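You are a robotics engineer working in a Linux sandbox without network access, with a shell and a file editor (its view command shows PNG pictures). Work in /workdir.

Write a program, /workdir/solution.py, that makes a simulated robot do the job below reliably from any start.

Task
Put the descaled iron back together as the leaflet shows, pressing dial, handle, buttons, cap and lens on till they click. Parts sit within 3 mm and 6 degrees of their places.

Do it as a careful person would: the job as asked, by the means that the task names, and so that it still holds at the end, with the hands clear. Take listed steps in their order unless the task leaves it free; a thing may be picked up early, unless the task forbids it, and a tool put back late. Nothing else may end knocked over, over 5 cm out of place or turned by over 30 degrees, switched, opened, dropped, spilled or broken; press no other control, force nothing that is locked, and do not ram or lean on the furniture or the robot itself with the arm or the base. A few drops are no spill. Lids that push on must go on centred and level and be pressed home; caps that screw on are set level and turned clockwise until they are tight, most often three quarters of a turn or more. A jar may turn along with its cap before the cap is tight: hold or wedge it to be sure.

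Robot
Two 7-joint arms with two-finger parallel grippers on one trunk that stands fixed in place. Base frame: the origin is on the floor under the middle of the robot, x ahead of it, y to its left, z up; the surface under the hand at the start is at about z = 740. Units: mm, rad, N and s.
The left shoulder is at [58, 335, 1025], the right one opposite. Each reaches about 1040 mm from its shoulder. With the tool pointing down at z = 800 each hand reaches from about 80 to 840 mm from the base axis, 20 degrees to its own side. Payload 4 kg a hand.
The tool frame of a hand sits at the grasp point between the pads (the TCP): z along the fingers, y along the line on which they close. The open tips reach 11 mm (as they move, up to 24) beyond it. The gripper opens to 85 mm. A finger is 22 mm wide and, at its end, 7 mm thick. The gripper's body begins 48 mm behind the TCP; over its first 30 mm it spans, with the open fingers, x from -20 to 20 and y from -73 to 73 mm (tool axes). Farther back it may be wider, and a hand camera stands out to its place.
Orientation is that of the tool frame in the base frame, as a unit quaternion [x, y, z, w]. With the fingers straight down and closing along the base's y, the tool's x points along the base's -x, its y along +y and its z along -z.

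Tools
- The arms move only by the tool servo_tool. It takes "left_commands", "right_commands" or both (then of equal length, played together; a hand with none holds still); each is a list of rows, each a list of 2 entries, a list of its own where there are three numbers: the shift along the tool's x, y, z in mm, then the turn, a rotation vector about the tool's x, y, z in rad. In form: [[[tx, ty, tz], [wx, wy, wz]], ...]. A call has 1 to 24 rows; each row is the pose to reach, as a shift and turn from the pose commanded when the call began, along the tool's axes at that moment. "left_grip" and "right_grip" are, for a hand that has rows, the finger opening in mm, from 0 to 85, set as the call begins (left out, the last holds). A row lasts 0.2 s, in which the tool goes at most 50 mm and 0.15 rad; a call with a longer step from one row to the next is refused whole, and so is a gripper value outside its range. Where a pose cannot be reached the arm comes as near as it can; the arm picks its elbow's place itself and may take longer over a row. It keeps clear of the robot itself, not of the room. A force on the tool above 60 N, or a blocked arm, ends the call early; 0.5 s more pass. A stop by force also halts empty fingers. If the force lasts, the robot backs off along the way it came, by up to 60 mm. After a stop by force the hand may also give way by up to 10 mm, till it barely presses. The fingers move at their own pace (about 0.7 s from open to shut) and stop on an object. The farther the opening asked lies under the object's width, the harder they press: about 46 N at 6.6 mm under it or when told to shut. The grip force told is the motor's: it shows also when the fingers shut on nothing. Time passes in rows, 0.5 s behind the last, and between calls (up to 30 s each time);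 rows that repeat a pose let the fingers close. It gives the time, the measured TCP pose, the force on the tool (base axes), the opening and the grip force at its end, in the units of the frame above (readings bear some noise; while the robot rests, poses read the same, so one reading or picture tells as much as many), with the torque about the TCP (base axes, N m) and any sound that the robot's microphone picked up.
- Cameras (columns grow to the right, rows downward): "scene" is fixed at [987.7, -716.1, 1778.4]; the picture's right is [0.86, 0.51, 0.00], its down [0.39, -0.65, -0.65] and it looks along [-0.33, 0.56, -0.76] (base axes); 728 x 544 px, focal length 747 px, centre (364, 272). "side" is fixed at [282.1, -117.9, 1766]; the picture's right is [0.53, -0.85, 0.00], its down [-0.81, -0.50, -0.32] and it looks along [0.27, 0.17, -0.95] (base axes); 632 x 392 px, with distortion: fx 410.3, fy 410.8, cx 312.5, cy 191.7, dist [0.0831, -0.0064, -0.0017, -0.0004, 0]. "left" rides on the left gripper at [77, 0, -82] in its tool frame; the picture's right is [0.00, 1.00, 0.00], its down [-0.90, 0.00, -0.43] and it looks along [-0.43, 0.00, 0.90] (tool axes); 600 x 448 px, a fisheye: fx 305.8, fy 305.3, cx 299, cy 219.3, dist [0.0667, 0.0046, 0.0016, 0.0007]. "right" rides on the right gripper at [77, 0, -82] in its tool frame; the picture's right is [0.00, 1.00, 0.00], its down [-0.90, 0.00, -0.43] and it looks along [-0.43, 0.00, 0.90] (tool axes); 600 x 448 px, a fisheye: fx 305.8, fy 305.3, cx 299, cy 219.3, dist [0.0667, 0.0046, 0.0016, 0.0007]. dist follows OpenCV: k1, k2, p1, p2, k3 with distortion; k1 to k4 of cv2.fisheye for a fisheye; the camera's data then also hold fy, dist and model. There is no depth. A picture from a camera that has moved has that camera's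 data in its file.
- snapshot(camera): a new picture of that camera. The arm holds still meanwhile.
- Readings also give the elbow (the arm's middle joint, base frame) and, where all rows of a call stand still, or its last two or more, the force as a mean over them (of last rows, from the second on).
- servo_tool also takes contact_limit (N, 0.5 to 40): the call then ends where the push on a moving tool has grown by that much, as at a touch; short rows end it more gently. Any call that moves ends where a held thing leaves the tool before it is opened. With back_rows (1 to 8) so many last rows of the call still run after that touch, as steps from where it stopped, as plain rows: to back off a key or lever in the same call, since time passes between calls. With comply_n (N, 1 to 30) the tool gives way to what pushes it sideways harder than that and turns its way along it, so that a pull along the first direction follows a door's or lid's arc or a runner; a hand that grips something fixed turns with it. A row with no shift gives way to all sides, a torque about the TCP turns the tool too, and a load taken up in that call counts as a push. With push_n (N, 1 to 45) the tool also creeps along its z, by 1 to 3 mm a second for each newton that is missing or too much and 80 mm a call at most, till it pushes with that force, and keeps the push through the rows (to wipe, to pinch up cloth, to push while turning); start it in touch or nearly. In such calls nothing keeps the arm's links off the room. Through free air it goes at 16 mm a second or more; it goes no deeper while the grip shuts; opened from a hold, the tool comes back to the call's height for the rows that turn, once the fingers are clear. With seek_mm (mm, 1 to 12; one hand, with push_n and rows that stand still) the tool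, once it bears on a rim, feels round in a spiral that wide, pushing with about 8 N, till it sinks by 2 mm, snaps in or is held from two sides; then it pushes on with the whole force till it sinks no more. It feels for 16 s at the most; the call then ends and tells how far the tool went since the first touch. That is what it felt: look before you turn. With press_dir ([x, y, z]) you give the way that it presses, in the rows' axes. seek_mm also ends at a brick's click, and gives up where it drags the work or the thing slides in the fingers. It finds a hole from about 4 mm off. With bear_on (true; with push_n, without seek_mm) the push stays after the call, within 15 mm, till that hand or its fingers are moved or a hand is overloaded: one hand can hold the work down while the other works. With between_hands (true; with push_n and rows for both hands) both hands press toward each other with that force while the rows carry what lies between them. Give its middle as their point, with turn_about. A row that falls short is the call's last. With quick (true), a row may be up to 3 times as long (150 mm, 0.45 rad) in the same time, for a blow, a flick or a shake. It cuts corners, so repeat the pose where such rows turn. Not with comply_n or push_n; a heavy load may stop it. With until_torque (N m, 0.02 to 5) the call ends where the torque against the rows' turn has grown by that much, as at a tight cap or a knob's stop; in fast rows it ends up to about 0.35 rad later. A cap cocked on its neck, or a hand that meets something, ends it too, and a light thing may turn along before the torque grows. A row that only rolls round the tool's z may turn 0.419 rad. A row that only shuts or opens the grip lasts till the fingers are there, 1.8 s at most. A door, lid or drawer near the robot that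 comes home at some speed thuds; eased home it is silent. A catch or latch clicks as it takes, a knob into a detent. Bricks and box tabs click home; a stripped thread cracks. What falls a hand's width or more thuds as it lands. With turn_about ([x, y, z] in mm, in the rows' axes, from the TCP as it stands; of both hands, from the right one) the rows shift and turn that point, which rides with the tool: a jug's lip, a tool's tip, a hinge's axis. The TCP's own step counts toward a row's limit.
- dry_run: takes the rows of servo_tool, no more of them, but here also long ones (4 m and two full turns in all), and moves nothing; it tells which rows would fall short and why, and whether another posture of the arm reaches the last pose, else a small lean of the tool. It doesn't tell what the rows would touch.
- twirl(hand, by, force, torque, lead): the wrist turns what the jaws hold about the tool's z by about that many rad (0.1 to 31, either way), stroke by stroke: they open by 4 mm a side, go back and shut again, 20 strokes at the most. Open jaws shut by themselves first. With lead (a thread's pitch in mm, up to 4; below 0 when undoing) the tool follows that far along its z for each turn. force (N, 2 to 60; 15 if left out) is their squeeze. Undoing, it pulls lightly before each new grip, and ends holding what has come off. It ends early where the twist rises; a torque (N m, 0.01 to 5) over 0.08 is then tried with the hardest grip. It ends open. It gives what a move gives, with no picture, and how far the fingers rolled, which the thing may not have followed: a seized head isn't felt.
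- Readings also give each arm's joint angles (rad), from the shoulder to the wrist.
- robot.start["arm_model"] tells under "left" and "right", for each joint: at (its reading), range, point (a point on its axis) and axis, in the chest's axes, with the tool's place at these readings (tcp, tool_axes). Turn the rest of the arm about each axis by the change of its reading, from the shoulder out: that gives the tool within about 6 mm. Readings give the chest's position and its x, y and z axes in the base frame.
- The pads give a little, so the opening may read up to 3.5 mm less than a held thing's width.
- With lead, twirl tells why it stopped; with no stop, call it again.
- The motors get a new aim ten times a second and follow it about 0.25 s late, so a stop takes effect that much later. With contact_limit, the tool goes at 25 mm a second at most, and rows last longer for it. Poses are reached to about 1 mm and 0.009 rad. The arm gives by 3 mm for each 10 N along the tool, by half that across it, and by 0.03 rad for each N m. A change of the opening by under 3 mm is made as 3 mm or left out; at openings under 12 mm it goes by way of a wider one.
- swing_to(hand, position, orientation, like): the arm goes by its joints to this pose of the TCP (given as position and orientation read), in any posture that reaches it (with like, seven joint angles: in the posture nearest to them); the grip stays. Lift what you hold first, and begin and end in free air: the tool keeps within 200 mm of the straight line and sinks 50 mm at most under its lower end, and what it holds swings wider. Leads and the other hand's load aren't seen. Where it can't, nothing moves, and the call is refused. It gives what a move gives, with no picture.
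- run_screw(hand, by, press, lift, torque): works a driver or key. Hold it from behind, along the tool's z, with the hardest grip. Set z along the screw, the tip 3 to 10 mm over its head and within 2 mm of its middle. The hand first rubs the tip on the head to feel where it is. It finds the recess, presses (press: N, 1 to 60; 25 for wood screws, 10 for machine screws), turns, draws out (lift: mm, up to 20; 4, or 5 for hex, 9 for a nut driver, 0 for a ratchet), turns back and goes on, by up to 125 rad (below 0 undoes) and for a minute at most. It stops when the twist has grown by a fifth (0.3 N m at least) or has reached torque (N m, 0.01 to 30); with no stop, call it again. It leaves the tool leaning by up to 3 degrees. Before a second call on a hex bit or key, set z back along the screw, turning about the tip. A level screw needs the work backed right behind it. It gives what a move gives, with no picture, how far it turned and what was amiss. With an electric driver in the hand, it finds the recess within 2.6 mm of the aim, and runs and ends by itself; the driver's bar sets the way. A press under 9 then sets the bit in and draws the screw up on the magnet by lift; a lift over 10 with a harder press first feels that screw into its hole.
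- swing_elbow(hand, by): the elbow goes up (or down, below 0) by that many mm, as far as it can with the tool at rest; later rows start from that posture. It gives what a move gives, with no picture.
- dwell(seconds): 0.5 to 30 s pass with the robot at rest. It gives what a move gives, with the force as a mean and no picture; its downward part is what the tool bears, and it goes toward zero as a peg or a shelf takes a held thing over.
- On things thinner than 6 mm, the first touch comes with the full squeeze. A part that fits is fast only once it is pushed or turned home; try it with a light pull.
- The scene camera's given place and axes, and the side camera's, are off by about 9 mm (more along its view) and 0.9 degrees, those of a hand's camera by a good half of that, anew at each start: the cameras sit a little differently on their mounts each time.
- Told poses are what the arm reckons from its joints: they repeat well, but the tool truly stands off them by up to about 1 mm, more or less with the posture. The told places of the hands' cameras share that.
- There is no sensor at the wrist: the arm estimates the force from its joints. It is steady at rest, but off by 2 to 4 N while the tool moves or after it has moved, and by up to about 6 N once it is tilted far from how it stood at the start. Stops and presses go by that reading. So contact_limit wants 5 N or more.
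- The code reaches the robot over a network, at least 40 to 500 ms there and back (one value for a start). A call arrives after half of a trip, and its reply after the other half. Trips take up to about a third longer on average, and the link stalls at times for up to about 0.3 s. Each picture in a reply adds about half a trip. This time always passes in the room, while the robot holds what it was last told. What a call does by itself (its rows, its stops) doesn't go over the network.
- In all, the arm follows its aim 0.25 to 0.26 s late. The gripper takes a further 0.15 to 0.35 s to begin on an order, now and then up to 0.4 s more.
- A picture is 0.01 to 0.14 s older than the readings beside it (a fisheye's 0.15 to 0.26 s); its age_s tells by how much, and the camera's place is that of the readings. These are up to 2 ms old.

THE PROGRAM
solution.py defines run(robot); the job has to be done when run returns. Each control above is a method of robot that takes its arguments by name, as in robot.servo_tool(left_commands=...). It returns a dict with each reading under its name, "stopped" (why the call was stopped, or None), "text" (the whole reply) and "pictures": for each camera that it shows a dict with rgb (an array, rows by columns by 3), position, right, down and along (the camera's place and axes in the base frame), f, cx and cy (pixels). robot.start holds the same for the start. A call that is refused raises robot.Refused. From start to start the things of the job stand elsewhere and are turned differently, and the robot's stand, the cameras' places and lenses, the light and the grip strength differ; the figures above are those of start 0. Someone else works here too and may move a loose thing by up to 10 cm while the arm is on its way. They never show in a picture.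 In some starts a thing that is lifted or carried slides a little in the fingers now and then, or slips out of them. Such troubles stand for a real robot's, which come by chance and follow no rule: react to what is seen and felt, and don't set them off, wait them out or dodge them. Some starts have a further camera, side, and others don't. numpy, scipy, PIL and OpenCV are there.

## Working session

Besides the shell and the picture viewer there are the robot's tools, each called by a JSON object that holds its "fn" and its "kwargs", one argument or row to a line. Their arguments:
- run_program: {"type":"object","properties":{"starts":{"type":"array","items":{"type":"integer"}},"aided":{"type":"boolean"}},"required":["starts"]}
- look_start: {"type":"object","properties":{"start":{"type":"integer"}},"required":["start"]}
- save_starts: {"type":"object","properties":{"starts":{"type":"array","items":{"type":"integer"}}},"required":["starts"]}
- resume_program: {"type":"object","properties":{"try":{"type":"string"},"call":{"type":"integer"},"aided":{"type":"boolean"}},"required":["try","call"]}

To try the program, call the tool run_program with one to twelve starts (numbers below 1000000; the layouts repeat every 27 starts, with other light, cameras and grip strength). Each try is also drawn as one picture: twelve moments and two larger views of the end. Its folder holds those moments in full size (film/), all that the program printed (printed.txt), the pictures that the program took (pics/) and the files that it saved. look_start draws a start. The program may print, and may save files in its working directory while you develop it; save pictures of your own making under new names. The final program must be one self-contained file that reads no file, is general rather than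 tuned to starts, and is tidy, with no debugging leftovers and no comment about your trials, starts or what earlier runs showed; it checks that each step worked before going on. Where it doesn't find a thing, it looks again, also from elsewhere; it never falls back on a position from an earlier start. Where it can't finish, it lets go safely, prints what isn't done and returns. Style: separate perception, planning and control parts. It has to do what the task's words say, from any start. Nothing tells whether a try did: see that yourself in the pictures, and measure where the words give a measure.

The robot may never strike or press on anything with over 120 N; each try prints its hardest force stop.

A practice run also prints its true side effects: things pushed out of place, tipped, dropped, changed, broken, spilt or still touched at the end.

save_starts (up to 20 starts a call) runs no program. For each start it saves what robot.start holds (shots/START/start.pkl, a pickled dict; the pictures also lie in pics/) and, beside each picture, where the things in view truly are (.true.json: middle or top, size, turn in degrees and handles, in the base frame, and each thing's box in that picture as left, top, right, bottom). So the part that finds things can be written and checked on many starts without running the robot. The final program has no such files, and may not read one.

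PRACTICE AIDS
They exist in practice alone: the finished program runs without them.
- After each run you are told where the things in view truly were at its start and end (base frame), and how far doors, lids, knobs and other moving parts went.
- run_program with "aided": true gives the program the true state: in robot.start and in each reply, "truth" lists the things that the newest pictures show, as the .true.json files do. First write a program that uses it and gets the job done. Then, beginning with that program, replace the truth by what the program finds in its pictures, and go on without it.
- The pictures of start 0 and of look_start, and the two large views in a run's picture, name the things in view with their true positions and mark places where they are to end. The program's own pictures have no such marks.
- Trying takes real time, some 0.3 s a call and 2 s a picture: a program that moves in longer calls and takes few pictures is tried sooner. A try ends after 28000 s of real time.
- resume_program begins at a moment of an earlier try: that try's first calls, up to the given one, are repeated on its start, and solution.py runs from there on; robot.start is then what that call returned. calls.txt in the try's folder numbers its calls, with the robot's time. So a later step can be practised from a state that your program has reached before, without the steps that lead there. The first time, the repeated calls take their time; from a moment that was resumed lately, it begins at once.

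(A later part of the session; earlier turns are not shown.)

```bash
cd /workdir && ls -la . src dev && cat build.sh && wc -l src/* && cat src/50_control.py src/60_job.py
```

```text
.:
total 132
drwxr-xr-x  9 agent agent  4096 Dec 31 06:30 .
drwxr-xr-x 22 root  root   4096 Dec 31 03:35 ..
-rwxr-xr-x  1 agent agent    90 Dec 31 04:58 build.sh
drwxr-xr-x  6 agent agent  4096 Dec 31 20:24 dev
-rw-r--r--  1 agent agent     0 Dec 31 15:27 log.txt
drwxr-xr-x  2 agent agent  4096 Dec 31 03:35 pics
drwxr-xr-x 60 agent agent  4096 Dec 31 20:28 runs
drwxr-xr-x 16 agent agent  4096 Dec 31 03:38 shots
-rw-r--r--  1 agent agent 88959 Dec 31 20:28 solution.py
drwxr-xr-x  2 agent agent  4096 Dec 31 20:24 src
drwxr-xr-x  3 agent agent  4096 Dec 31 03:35 start0
drwxr-xr-x  2 agent agent  4096 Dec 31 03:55 v

dev:
total 400
drwxr-xr-x 6 agent agent  4096 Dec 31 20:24 .
drwxr-xr-x 9 agent agent  4096 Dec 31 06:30 ..
-rw-r--r-- 1 agent agent  6870 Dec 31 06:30 60_job_v2.py
-rw-r--r-- 1 agent agent  2555 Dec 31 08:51 ba0.py
-rw-r--r-- 1 agent agent  2992 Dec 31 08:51 base.py
-rw-r--r-- 1 agent agent   793 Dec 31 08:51 c1.py
-rw-r--r-- 1 agent agent  1257 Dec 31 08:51 c2.py
-rw-r--r-- 1 agent agent 40677 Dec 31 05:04 cal.pkl
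-rw-r--r-- 1 agent agent 54101 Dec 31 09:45 cal3.pkl
-rw-r--r-- 1 agent agent  1958 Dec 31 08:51 col.py
-rw-r--r-- 1 agent agent  1353 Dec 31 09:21 col2.py
-rw-r--r-- 1 agent agent  2317 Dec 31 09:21 d1.py
-rw-r--r-- 1 agent agent   928 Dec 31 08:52 d2.py
-rw-r--r-- 1 agent agent   466 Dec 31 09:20 d3.py
-rw-r--r-- 1 agent agent   971 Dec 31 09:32 d4.py
-rw-r--r-- 1 agent agent  1027 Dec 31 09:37 d5.py
-rw-r--r-- 1 agent agent   406 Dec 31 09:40 d6.py
-rw-r--r-- 1 agent agent   588 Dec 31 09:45 d7.py
-rw-r--r-- 1 agent agent  1111 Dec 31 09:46 d8.py
-rw-r--r-- 1 agent agent   994 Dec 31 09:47 d9.py
-rw-r--r-- 1 agent agent   733 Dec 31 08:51 e1.py
-rw-r--r-- 1 agent agent  2048 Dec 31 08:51 e2.py
-rw-r--r-- 1 agent agent   636 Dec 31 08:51 e3.py
-rw-r--r-- 1 agent agent  2556 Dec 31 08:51 e4.py
-rw-r--r-- 1 agent agent  1898 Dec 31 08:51 e5.py
-rw-r--r-- 1 agent agent  2038 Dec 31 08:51 eng.py
-rw-r--r-- 1 agent agent   523 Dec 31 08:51 f1.py
-rw-r--r-- 1 agent agent  1047 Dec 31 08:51 f2.py
-rw-r--r-- 1 agent agent   456 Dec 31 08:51 f3.py
-rw-r--r-- 1 agent agent   984 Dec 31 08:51 f4.py
-rw-r--r-- 1 agent agent   594 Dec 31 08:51 f5.py
-rw-r--r-- 1 agent agent  9237 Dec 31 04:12 fit.pkl
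-rw-r--r-- 1 agent agent  8138 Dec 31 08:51 fitm.py
-rw-r--r-- 1 agent agent  1948 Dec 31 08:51 geo.py
-rw-r--r-- 1 agent agent  1059 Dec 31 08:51 h1.py
-rw-r--r-- 1 agent agent  1083 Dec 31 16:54 h2.py
-rw-r--r-- 1 agent agent  1364 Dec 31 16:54 h3.py
-rw-r--r-- 1 agent agent  1913 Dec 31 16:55 h4.py
-rw-r--r-- 1 agent agent  1238 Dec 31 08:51 hd.py
-rw-r--r-- 1 agent agent  1147 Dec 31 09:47 hd2.py
-rw-r--r-- 1 agent agent  2272 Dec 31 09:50 hd3.py
-rw-r--r-- 1 agent agent   293 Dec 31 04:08 he13.pkl
-rw-r--r-- 1 agent agent   940 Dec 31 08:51 leaf.py
-rw-r--r-- 1 agent agent  3198 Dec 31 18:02 lib.py
-rw-r--r-- 1 agent agent  1358 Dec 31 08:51 o1.py
-rw-r--r-- 1 agent agent   645 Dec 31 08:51 o2.py
-rw-r--r-- 1 agent agent   321 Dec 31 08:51 o3.py
-rw-r--r-- 1 agent agent  1994 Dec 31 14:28 p1.py
-rw-r--r-- 1 agent agent  1271 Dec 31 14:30 p2.py
-rw-r--r-- 1 agent agent   377 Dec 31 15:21 p3.py
-rw-r--r-- 1 agent agent  1025 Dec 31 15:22 p4.py
-rw-r--r-- 1 agent agent  1229 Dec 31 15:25 p5.py
-rw-r--r-- 1 agent agent   242 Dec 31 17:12 q1.py
-rw-r--r-- 1 agent agent   356 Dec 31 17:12 q2.py
-rw-r--r-- 1 agent agent   829 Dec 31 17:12 q3.py
-rw-r--r-- 1 agent agent   868 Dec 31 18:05 q4.py
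-rw-r--r-- 1 agent agent   500 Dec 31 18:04 q5.py
-rw-r--r-- 1 agent agent  1211 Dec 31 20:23 q6.py
-rw-r--r-- 1 agent agent   886 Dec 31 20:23 q7.py
-rw-r--r-- 1 agent agent   369 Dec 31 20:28 q8.py
-rw-r--r-- 1 agent agent  2108 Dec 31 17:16 resume.py
-rw-r--r-- 1 agent agent   490 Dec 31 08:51 s1.py
-rw-r--r-- 1 agent agent   503 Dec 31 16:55 s2.py
-rw-r--r-- 1 agent agent   308 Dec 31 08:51 sc.py
-rw-r--r-- 1 agent agent   668 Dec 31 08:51 sheet.py
drwxr-xr-x 2 agent agent  4096 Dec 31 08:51 src_v2
drwxr-xr-x 2 agent agent  4096 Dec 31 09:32 src_v3
drwxr-xr-x 2 agent agent  4096 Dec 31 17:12 src_v3b
-rw-r--r-- 1 agent agent  2372 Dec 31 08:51 t_aided.py
-rw-r--r-- 1 agent agent  7285 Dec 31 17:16 t_log.py
-rw-r--r-- 1 agent agent   723 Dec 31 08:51 t_survey.py
-rw-r--r-- 1 agent agent  1755 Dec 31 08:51 t_x.py
drwxr-xr-x 2 agent agent  4096 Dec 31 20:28 x

src:
total 108
drwxr-xr-x 2 agent agent  4096 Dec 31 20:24 .
drwxr-xr-x 9 agent agent  4096 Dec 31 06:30 ..
-rw-r--r-- 1 agent agent  8582 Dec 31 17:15 10_geometry.py
-rw-r--r-- 1 agent agent  8817 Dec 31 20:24 20_parts.py
-rw-r--r-- 1 agent agent 10409 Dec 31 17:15 30_perception.py
-rw-r--r-- 1 agent agent  6978 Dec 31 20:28 32_search.py
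-rw-r--r-- 1 agent agent  8258 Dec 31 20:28 34_bench.py
-rw-r--r-- 1 agent agent  4586 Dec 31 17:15 40_reach.py
-rw-r--r-- 1 agent agent  7969 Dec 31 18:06 45_grasps.py
-rw-r--r-- 1 agent agent  7683 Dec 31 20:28 50_control.py
-rw-r--r-- 1 agent agent 16796 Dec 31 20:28 60_job.py
#!/bin/sh
# usage: build.sh [dev tail files]
cd /workdir; cat src/*.py "$@" > solution.py
  212 src/10_geometry.py
  151 src/20_parts.py
  217 src/30_perception.py
  140 src/32_search.py
  140 src/34_bench.py
   90 src/40_reach.py
  150 src/45_grasps.py
  164 src/50_control.py
  357 src/60_job.py
 1621 total


# ======================================================================================
# Control
# ======================================================================================

ROWS_PER_CALL = 20
TOUCH = 7.0

# How the arm yields to a push from below: upward in mm per N, then outward and tipping for each mm of that.
GIVE, DRIFT, TIPPING = 0.65, 0.23, 0.001
# An arm that lags its aim by much more than this counts as blocked.
DEEPEST = 41.0


class Setback(Exception):
    """A step did not go as planned and may be tried again."""


class Arm:
    """Moves one hand and keeps its latest readings. Rows count from the commanded pose, tracked here as the aim."""

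    def __init__(self, robot, hand):
        self.robot, self.hand, self.reply = robot, hand, robot.start
        self.eye = Eye()
        self.bias = np.zeros(3)
        self.first_view = self.view_of(robot.start["pictures"][hand])
        self.aim = self.pose
        self.load, self.plan, self.parked, self.clicks = None, None, False, 0

    def call(self, control, **arguments):
        try:
            self.reply = {**self.reply, **getattr(self.robot, control)(**arguments)}
        except self.robot.Refused as refusal:
            raise Setback(f"a move of the {self.hand} arm was refused: {refusal}") from None
        sounds = [line for line in self.reply["text"].splitlines() if line.startswith("heard")]
        self.clicks += any("snap" in line or "click" in line for line in sounds)
        return self.reply

    def reading(self, name):
        return np.array(self.reply[f"{self.hand}_{name}"], float)

    @property
    def pose(self):
        return frame(self.reading("position") + self.bias, Rotation.from_quat(self.reading("orientation")).as_matrix())

    @property
    def width(self):
        return float(self.reading("width"))

    @property
    def grasp(self):
        """The tool's pose in the frame of the part that it holds."""
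        return inverse(self.load.parent.pose @ self.load.pose)

    def view_of(self, picture):
        view = View(self.eye, picture, self.width)
        self.bias += (view.pose[:3, 3] - self.pose[:3, 3]) * (0.5 if self.bias.any() else 1)
        return view

    def settle(self):
        """Lets the free arm come to rest, and squares the aim with where it stands."""
        self.call("dwell", seconds=0.5)
        miss = untwist(inverse(self.aim) @ self.pose)
        self.aim = self.aim @ twist(miss * (0.6 if np.linalg.norm(miss * (1, 1, 1, 100, 100, 100)) < 1.3 else 1))

    def look(self):
        self.settle()
        return self.view_of(self.call("snapshot", camera=self.hand)["pictures"][self.hand])

    def servo(self, poses, grip=None, bearing=False, **options):
        """One servo call through these poses. Tells whether the hand arrived, or bears on something as it should."""
        steps = [untwist(inverse(self.aim) @ pose).tolist() for pose in poses]
        options[f"{self.hand}_commands"] = [[step[:3], step[3:]] for step in steps]
        if grip is not None:
            options[f"{self.hand}_grip"] = float(np.clip(grip, 0, 85))
        stopped = self.call("servo_tool", **options)["stopped"]
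        miss = untwist(inverse(poses[-1]) @ self.pose)
        close = bearing or np.linalg.norm(miss[:3]) < 6 and np.linalg.norm(miss[3:]) < 0.04
        arrived = close and not stopped and "commanded pose" not in self.reply["text"]
        self.aim, self.parked = poses[-1] if arrived else self.pose, False
        if stopped and "as much as was asked" not in stopped:
            raise Setback(f"the {self.hand} arm {stopped}")
        return arrived

    def rows_through(self, waypoints):
        rows = [self.aim]
        for waypoint in waypoints:
            rows += between(rows[-1], waypoint)
        return rows[1:]

    def follow(self, waypoints, grip=None):
        rows = self.rows_through(waypoints)
        rows = [row for row, before in zip(rows, [self.aim] + rows) if not np.allclose(row, before, atol=1e-6)] or rows[-1:]
        return all(self.servo(rows[first:first + ROWS_PER_CALL], grip) for first in range(0, len(rows), ROWS_PER_CALL))

    def raise_elbow(self):
        if abs(self.reading("joint angles")[2]) > 0.35:
            self.call("swing_elbow", hand=self.hand, by=300)
            self.aim = self.pose

    def fly(self, goal, obstacles, grip=None):
        """Goes to the goal with the fingers and their load above all that lies on the table."""
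        goal = within_reach(self.hand, goal)
        load = apply(inverse(self.grasp), self.load.kind.shape.corners) if self.load else np.zeros((0, 3))
        for _ in range(3):
            if self.follow(route(self.hand, self.aim, self.reading("joint angles")[6], goal, load, obstacles), grip):
                return
            self.raise_elbow()
        raise Setback(f"the {self.hand} arm falls short of its goal")

    def park(self, obstacles):
        if not self.parked:
            side = SIDE[self.hand]
            self.fly(frame((450, 520 * side, TABLE + 250), pointing_down(np.pi * side)), obstacles)
            self.raise_elbow()
            self.parked = True

    def plumb(self, top, height):
        """Waypoints straight up or down from a pose, as far as the arm's reach allows."""
        return [within_reach(self.hand, shifted(top, z=z)) for z in np.linspace(0, height, int(abs(height) / 25) + 2)]

    def rise(self, height):
        self.follow(self.plumb(self.aim, height)[1:])

    def descend_to(self, goal):
        """Goes level to above the goal, and then straight down."""
        self.follow(self.plumb(goal, max(self.aim[2, 3] - goal[2, 3], 0))[::-1])

    def set_grip(self, width):
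        self.servo([self.aim], grip=width)

    def relax(self):
        """Takes the load off what the hand bears on."""
        if self.pose[2, 3] - self.aim[2, 3] > 1.5:
            self.servo(between(self.aim, at_height(self.aim, self.pose[2, 3]), 3), bearing=True)

    def feel_down(self, goal, depth, force=TOUCH, hop=0.0):
        """Goes, after a hop, over the goal and down to that depth under it, but only till it meets the force.

        Gives the height over the goal at which it came to rest."""
        top, bottom = at_height(goal, self.aim[2, 3] + hop), shifted(goal, z=-depth)
        rows = self.rows_through([shifted(self.aim, z=hop)] * bool(hop) + [top, top])
        rows += between(top, bottom, min(int(abs(top[2, 3] - bottom[2, 3]) / 4) + 1, 24 - len(rows)))
        if self.servo(rows, bearing=True, contact_limit=force):
            self.relax()
        else:
            self.aim = at_height(goal, self.pose[2, 3])
        return self.pose[2, 3] - goal[2, 3]

    def bear_down(self, goal, forces, enough, slant=(0, 0, 0)):
        """Presses with each force in turn, allowing for how the arm yields, till enough(height over the goal)."""
        anchor, unloaded = self.aim, self.reading("contact_force")[2]
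        outward = unit((anchor[:3, 3] - SHOULDER[self.hand]) * (1, 1, 0))
        for force in forces:
            height, missing = self.pose[2, 3], force + unloaded - self.reading("contact_force")[2]
            depth = np.clip(height - self.aim[2, 3] + GIVE * missing, 0, DEEPEST)
            place = at_height(anchor, height)[:3, 3] + depth * (slant - UP - DRIFT * outward)
            aim = frame(place, Rotation.from_rotvec(TIPPING * depth * np.cross(UP, outward)).as_matrix() @ anchor[:3, :3])
            self.servo(self.rows_through([aim] * 4), bearing=True)
            if enough(self.pose[2, 3] - goal[2, 3]):
                break
        self.servo(between(self.aim, at_height(anchor, self.pose[2, 3]), 3), bearing=True)
        return self.pose[2, 3] - goal[2, 3]


# ======================================================================================
# The job
# ======================================================================================

# Poses of the left hand from which it surveys the table: x, y, height, yaw and tilt in degrees. The right mirrors them.
SURVEYS = [[(600, 410, 250, 90, -15), (620, 110, 250, 90, -15), (640, 150, 220, 180, -20), (570, 170, 170, 270, 15),
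            (600, 420, 250, 270, -15)],
           [(690, 380, 210, 135, -15), (500, 460, 200, 180, 0), (470, 200, 190, 225, 0), (660, 40, 210, 130, -20)]]

SETBACKS_PER_STEP = 6
PECKS_PER_LOOK = (16, 30, 45)
HELD_FORCES = (14, 18, 18, 22, 22, 22, 22)
SEATING_FORCES = (12, 20, 28, 36, 44)
CLICKING_FORCES = SEATING_FORCES + (50, 54, 54)
ON_RIM, SEATED, HOME = 1.5, 1.5, 2.5
IN_EASY_REACH = (500, 0)


class Step:
    """A step of the leaflet, and how far it has come."""

    def __init__(self, kind, carrier, seat):
        self.kind, self.carrier, self.seat = kind, carrier, seat
        self.part, self.inserted, self.done = None, False, False
        self.clicks_before, self.setbacks = 0, 0


class Job:
    def __init__(self, robot):
        self.arms = {hand: Arm(robot, hand) for hand in HANDS}
        self.bench = Bench([arm.eye for arm in self.arms.values()])
        self.steps = [Step(kind, self.bench.first(carrier), frame(seat)) for kind, carrier, seat in STEPS]
        self.last_hand, self.first_stand = HANDS[0], None

    @property
    def tall_things(self):
        return [thing for thing in self.bench.placed() if thing.kind is LEAFLET]

    @property
    def clicks(self):
        return sum(arm.clicks for arm in self.arms.values())

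    @property
    def mounted(self):
        return [step.part for step in self.steps if step.done]

    def use(self, hand):
        for other in HANDS:
            if other != hand:
                self.arms[other].park(self.tall_things)
        self.last_hand = hand
        return self.arms[hand]

    def survey(self, views=()):
        """Looks over the table with both hands, and again from elsewhere if something is missing."""
        views = list(views)
        for poses in SURVEYS:
            for hand in sorted(HANDS, key=lambda hand: hand != self.last_hand):
                arm, side = self.use(hand), SIDE[hand]
                for x, y, height, yaw, tilt in poses:
                    pose = frame((x, side * y, TABLE + height), pointing_down(side * np.radians(yaw), np.radians(tilt)))
                    arm.fly(pose, self.tall_things, grip=85)
                    views.append(arm.look())
            self.bench.take_stock(views)
            if len(self.bench.placed()) == len(self.bench.things):
                return

    def confirm(self, body, views):
        if not self.bench.track(body, views):
            raise Setback(f"the {body.kind.name} is not where it was")

    def take_hold(self, part, plan):
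        arm, grasp = self.use(plan.hand), plan.source_turn @ plan.grasp
        arm.fly(shifted(part.world() @ grasp, z=120), self.tall_things, grip=plan.width + OPEN_BY)
        views = [arm.look()]
        self.confirm(part, views)
        arm.descend_to(shifted(part.world() @ grasp, z=min(part.kind.shape.height + 10, 40)))
        views.append(arm.look())
        self.confirm(part, views)
        if arm.feel_down(part.world() @ grasp, 0) > 2.5:
            raise Setback(f"the fingers meet something on their way to the {part.kind.name}")
        arm.set_grip(0)
        if abs(arm.width - plan.width + 1) > 4:
            arm.set_grip(plan.width + OPEN_BY)
            raise Setback(f"the fingers do not get hold of the {part.kind.name}")
        return arm

    def pick(self, part, plan):
        arm, bench = self.take_hold(part, plan), self.bench
        in_tool = inverse(arm.pose) @ part.world() @ plan.source_turn
        in_tool[1, 3] = inverse(plan.grasp)[1, 3]
        bench.take_in_hand(part, arm.eye, in_tool)
        arm.load, arm.plan = part, plan
        arm.rise(LIFT)
        bench.track_held(part, arm.look())
        return arm

    def let_go(self, arm, pose, carrier=None):
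        part, arm.load = arm.load, None
        part.put(pose, carrier)
        arm.set_grip(arm.width + LET_GO_BY + 3 * (part.kind is SEAL))
        arm.rise(35)

    def set_down(self, arm, pose):
        """Stands the held part on the table."""
        arm.fly(shifted(pose @ arm.grasp, z=25), self.tall_things)
        self.bench.track_held(arm.load, arm.look())
        if arm.feel_down(pose @ arm.grasp, 8) > 6:
            raise Setback(f"something lies under the {arm.load.kind.name}")
        self.let_go(arm, pose)

    def set_aside(self, arm):
        """Puts the held part where it can be taken afresh."""
        part, rack = arm.load, self.bench.first(RACK)
        if part.kind is ROD and rack.pose is not None:
            with suppress(Setback):
                return self.insert(arm, rack, frame(RACKED[-1][1]), RACK_RIMS, 0)
        for stand in self.bench.free_stands(part, arm.pose[:2, 3]):
            cost, turn, _ = cheapest_turn(arm.hand, Goal(stand), part.kind.turns, arm.grasp, arm.width + OPEN_BY, self.bench.placed())
            if cost < AWKWARD:
                with suppress(Setback):
                    return self.set_down(arm, stand @ turn)
                if arm.width < 3 or arm.load is None:
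                    break
        raise Setback(f"the {part.kind.name} cannot be set down")

    def gauge(self, arm, place, rim):
        """Touches the rim off centre, which tells how far along the camera's line of sight the held part sits.

        Tells whether it met the rim, rather than slipping into its guide."""
        goal, hold = place @ arm.grasp, arm.load.parent
        error = arm.feel_down(shifted(goal, *(3.5 * goal[:3, 1])), 7 - rim) - rim
        if abs(error) < 5.5:
            hold.pose = hold.pose @ frame((0, 0, -error / (goal @ hold.pose)[2, 2]))
        return error > -5.5

    def feel_in(self, arm, place, rims, early, count):
        """Takes the held part down its guides to the place. Tells whether it got in."""
        kind = arm.load.kind
        hop = 3 if kind.turns == ANY_WAY and self.gauge(arm, place, rims[0]) else 0

        def seated(gap):
            return gap < early + SEATED

        def in_guide(gap):
            return gap < max(rims) and all(abs(gap - rim) > ON_RIM for rim in rims)

        for nudge in pecks(kind, count):
            goal = place @ nudge @ arm.grasp
            gap, hop = arm.feel_down(goal, -early or 7, hop=hop), 3
            if in_guide(gap) and not seated(gap):
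                gap = arm.bear_down(goal, HELD_FORCES, lambda gap: seated(gap) or not in_guide(gap))
            if in_guide(gap) or seated(gap):
                return True
        return False

    def headroom(self, carrier, seat, rims):
        """How high over its seat a part is clear of the carrier and all that is on it."""
        top = max(part.world()[2, 3] + part.kind.shape.height for part in self.bench.group(carrier.chain()[-1]))
        return max(max(rims) + 20, top - (carrier.world() @ seat)[2, 3] + 3)

    def insert(self, arm, carrier, seat, rims, early):
        """Takes the held part to its seat on the carrier and lets it go there."""
        part, bench, lift = arm.load, self.bench, self.headroom(carrier, seat, rims)

        def place(turn):
            pose = carrier.world() @ seat @ turn
            return level(*pose[:3, 3], yaw_of(pose))

        for count in PECKS_PER_LOOK:
            cost, turn, raised = cheapest_turn(arm.hand, Goal(place(np.eye(4)), lift, early), part.kind.turns, arm.plan.grasp,
                                               arm.plan.width + LET_GO_BY, bench.placed())
            if turn is None:
                raise Setback(f"the {arm.hand} hand cannot reach the seat of the {part.kind.name}")
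            above = shifted(place(turn) @ arm.grasp, z=lift + 20)
            arm.fly(shifted(above, *(-45 * unit(above[:2, 0]))), self.tall_things)
            views = [arm.look()]
            bench.track_held(part, views[0])
            steady = bench.track(carrier, views)
            if steady:
                arm.descend_to(shifted(place(turn) @ arm.grasp, z=max(rims) + 10))
                views.append(arm.look())
                bench.track_held(part, views[1])
                steady = bench.track(carrier, views)
            if steady is None:
                raise Setback(f"the {carrier.kind.name} is not where it was")
            if steady and self.feel_in(arm, place(turn), rims, raised, count):
                return self.let_go(arm, seat @ turn, carrier)
        raise Setback(f"the {part.kind.name} does not find its guide")

    def slide_iron(self, stand):
        """Slides the iron over the table, holding it by its topmost firm part. Tells whether there was a way."""
        iron = self.bench.first(SOLEPLATE)
        part = [part for part in [iron] + self.mounted if part.kind in (SOLEPLATE, HEEL, HANDLE)][-1]
        plan = plan_slide(part, stand, self.bench.placed())
        if plan:
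            arm = self.take_hold(part, plan)
            self.first_stand = iron.pose if self.first_stand is None else self.first_stand
            hold = inverse(iron.pose) @ arm.aim
            try:
                arm.follow([pose @ hold for pose in between(iron.pose, stand, ROWS_PER_CALL)])
            finally:
                arm.set_grip(plan.width + OPEN_BY)
            iron.pose = arm.pose @ inverse(hold)
            arm.rise(LIFT)
        return plan is not None

    def goal_of(self, step, spare=0):
        return Goal(step.carrier.world() @ step.seat, self.headroom(step.carrier, step.seat, step.kind.rims) + spare, step.kind.early)

    def bring_within_reach(self, step):
        """Makes sure that a hand can get at the seat."""
        iron, obstacles = self.bench.first(SOLEPLATE), self.bench.placed([step.part])

        def easy_at(stand):
            present, iron.pose = iron.pose, stand
            easy, iron.pose = can_reach(step.kind, self.goal_of(step, 60), obstacles), present
            return easy

        if not can_reach(step.kind, self.goal_of(step, 15), obstacles):
            if not any(self.slide_iron(stand) for stand in filter(easy_at, nearer_stands(iron.pose))):
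                raise Setback(f"no hand can reach the seat of the {step.kind.name}")

    def put_iron_back(self):
        if self.first_stand is not None:
            moved = untwist(inverse(self.first_stand) @ self.bench.first(SOLEPLATE).pose)
            if np.linalg.norm(moved[:3]) > 30 or abs(moved[5]) > 0.3:
                self.slide_iron(self.first_stand)

    def relay(self, step):
        """Stands the step's part on the table where a hand can easily take it on. Tells whether there was a way."""
        part, bench = step.part, self.bench
        plan, stand = plan_relay(part.kind, part.world(), self.goal_of(step), bench.free_stands(part, IN_EASY_REACH), bench.placed([part]))
        if plan:
            step.inserted = False
            self.set_down(self.pick(part, plan), stand @ plan.goal_turn)
        return plan is not None

    def fetch(self, step):
        """Picks the part up with a hand that can take it to its seat, if need be after passing it on over the table."""
        part, goal, obstacles = step.part, self.goal_of(step), self.bench.placed([step.part])
        plan = plan_transfer(part.kind, part.world(), goal, obstacles)
        if (plan is None or plan.cost > AWKWARD) and part.kind is not ROD and self.relay(step):
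            plan = plan_transfer(part.kind, part.world(), goal, obstacles)
        if plan is None:
            raise Setback(f"no hand can take the {part.kind.name} to its seat")
        return self.pick(part, plan)

    def press(self, step, push):
        """Presses the part home with the finger tips. Gives how high over its seat it then sits."""
        part, kind = step.part, step.kind
        plan = plan_push(kind, part.world(), push, self.bench.placed([part]), self.last_hand, self.arms[self.last_hand].aim)
        if plan is None:
            raise Setback(f"no hand can press the {kind.name}")
        arm, grasp = self.use(plan[0]), plan[1]
        hover = shifted(part.world() @ grasp, z=kind.early + 22)
        if np.linalg.norm(untwist(inverse(arm.aim) @ hover) * (1, 1, 0, 300, 300, 300)) < 25:
            arm.rise(max(hover[2, 3] - arm.aim[2, 3], 0))
        else:
            arm.fly(shifted(hover, z=40), self.tall_things)
        arm.set_grip(push.width)
        arm.descend_to(hover)
        self.confirm(part, [arm.look()])
        goal, slant = part.world() @ grasp, push.slant * part.world()[:3, 0]
        gap = arm.feel_down(goal, 9)
        if -4 < gap < kind.rims[0] - 1:
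            if kind.clicks and not self.has_clicked(step):
                arm.bear_down(goal, CLICKING_FORCES, lambda gap: gap < -4 or self.has_clicked(step), slant)
            else:
                arm.bear_down(goal, SEATING_FORCES, lambda gap: gap < 1)
            gap = arm.feel_down(goal, 9, hop=3)
        arm.rise(30)
        return gap

    def has_clicked(self, step):
        return self.clicks > step.clicks_before

    def put_in(self, step):
        """Lays a part of the step's kind in its seat, after taking off what lies in the way."""
        waiting = [part for part in self.bench.placed(self.mounted) if part.kind is step.kind]
        if not waiting or step.carrier not in self.bench.placed():
            raise Setback(f"the {step.carrier.kind.name if waiting else step.kind.name} is nowhere to be seen")
        step.part = step.part if step.part in waiting else waiting[0]
        for later in self.steps:
            if later is not step and not later.done and later.part and later.part.parent is later.carrier and not self.relay(later):
                raise Setback(f"the {later.kind.name} cannot be taken off")
        self.bring_within_reach(step)
        arm = self.fetch(step)
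        step.clicks_before = self.clicks
        self.insert(arm, step.carrier, step.seat, step.kind.rims, step.kind.early)
        step.inserted = True

    def press_home(self, step):
        """Presses the part till it clicks or, if it has no catch, till it sits as low as it should."""
        kind, part = step.kind, step.part
        for push in kind.pushes:
            gap = self.press(step, push)
            if self.has_clicked(step) if kind.clicks else abs(gap) < HOME:
                step.done = True
                return
            if not -4 < gap < HOME + 1:
                step.inserted = False
                part.put(shifted(part.seat, z=gap), step.carrier) if gap > 0 else part.put(None)
                raise Setback(f"the {kind.name} does not sit in its seat")
        if kind is HANDLE:
            self.reverse_heel_rest()
        raise Setback(f"the {kind.name} does not go home")

    def reverse_heel_rest(self):
        """The heel rest looks the same from both ends, yet the handle's catch may take one only: it goes on anew."""
        step = next(step for step in self.steps if step.kind is HEEL)
        step.seat, step.inserted, step.done = step.seat @ HALF_TURN, False, False

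    def free_hands(self):
        """Leaves both hands empty and above the things."""
        for arm in self.arms.values():
            arm.call("dwell", seconds=1.0)
            arm.relax()
            if arm.load and arm.width < 3:
                arm.load.put(None)
                arm.load = None
            if arm.load:
                self.set_aside(arm)

    def assemble(self):
        """Works through the leaflet. After a setback it frees its hands, looks over the table and tries again."""
        views, surveyed = [arm.first_view for arm in self.arms.values()], False
        while (step := next((step for step in self.steps if not step.done), None)) and step.setbacks < SETBACKS_PER_STEP:
            try:
                if not surveyed:
                    self.free_hands()
                    self.survey(views)
                    views, surveyed = [], True
                if not step.inserted:
                    self.put_in(step)
                self.press_home(step)
            except Setback as setback:
                print(f"Setback: {setback}.")
                step.setbacks, surveyed = step.setbacks + 1, False

    def withdraw(self):
        with suppress(Setback):
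            self.free_hands()
            self.put_iron_back()
        for arm in self.arms.values():
            with suppress(Setback):
                arm.park(self.tall_things)


def run(robot):
    job = Job(robot)
    job.assemble()
    job.withdraw()
    missing = [step.kind.name for step in job.steps if not step.done]
    print(f"Not done: {', '.join(missing)}." if missing else "The iron is back together.")
```

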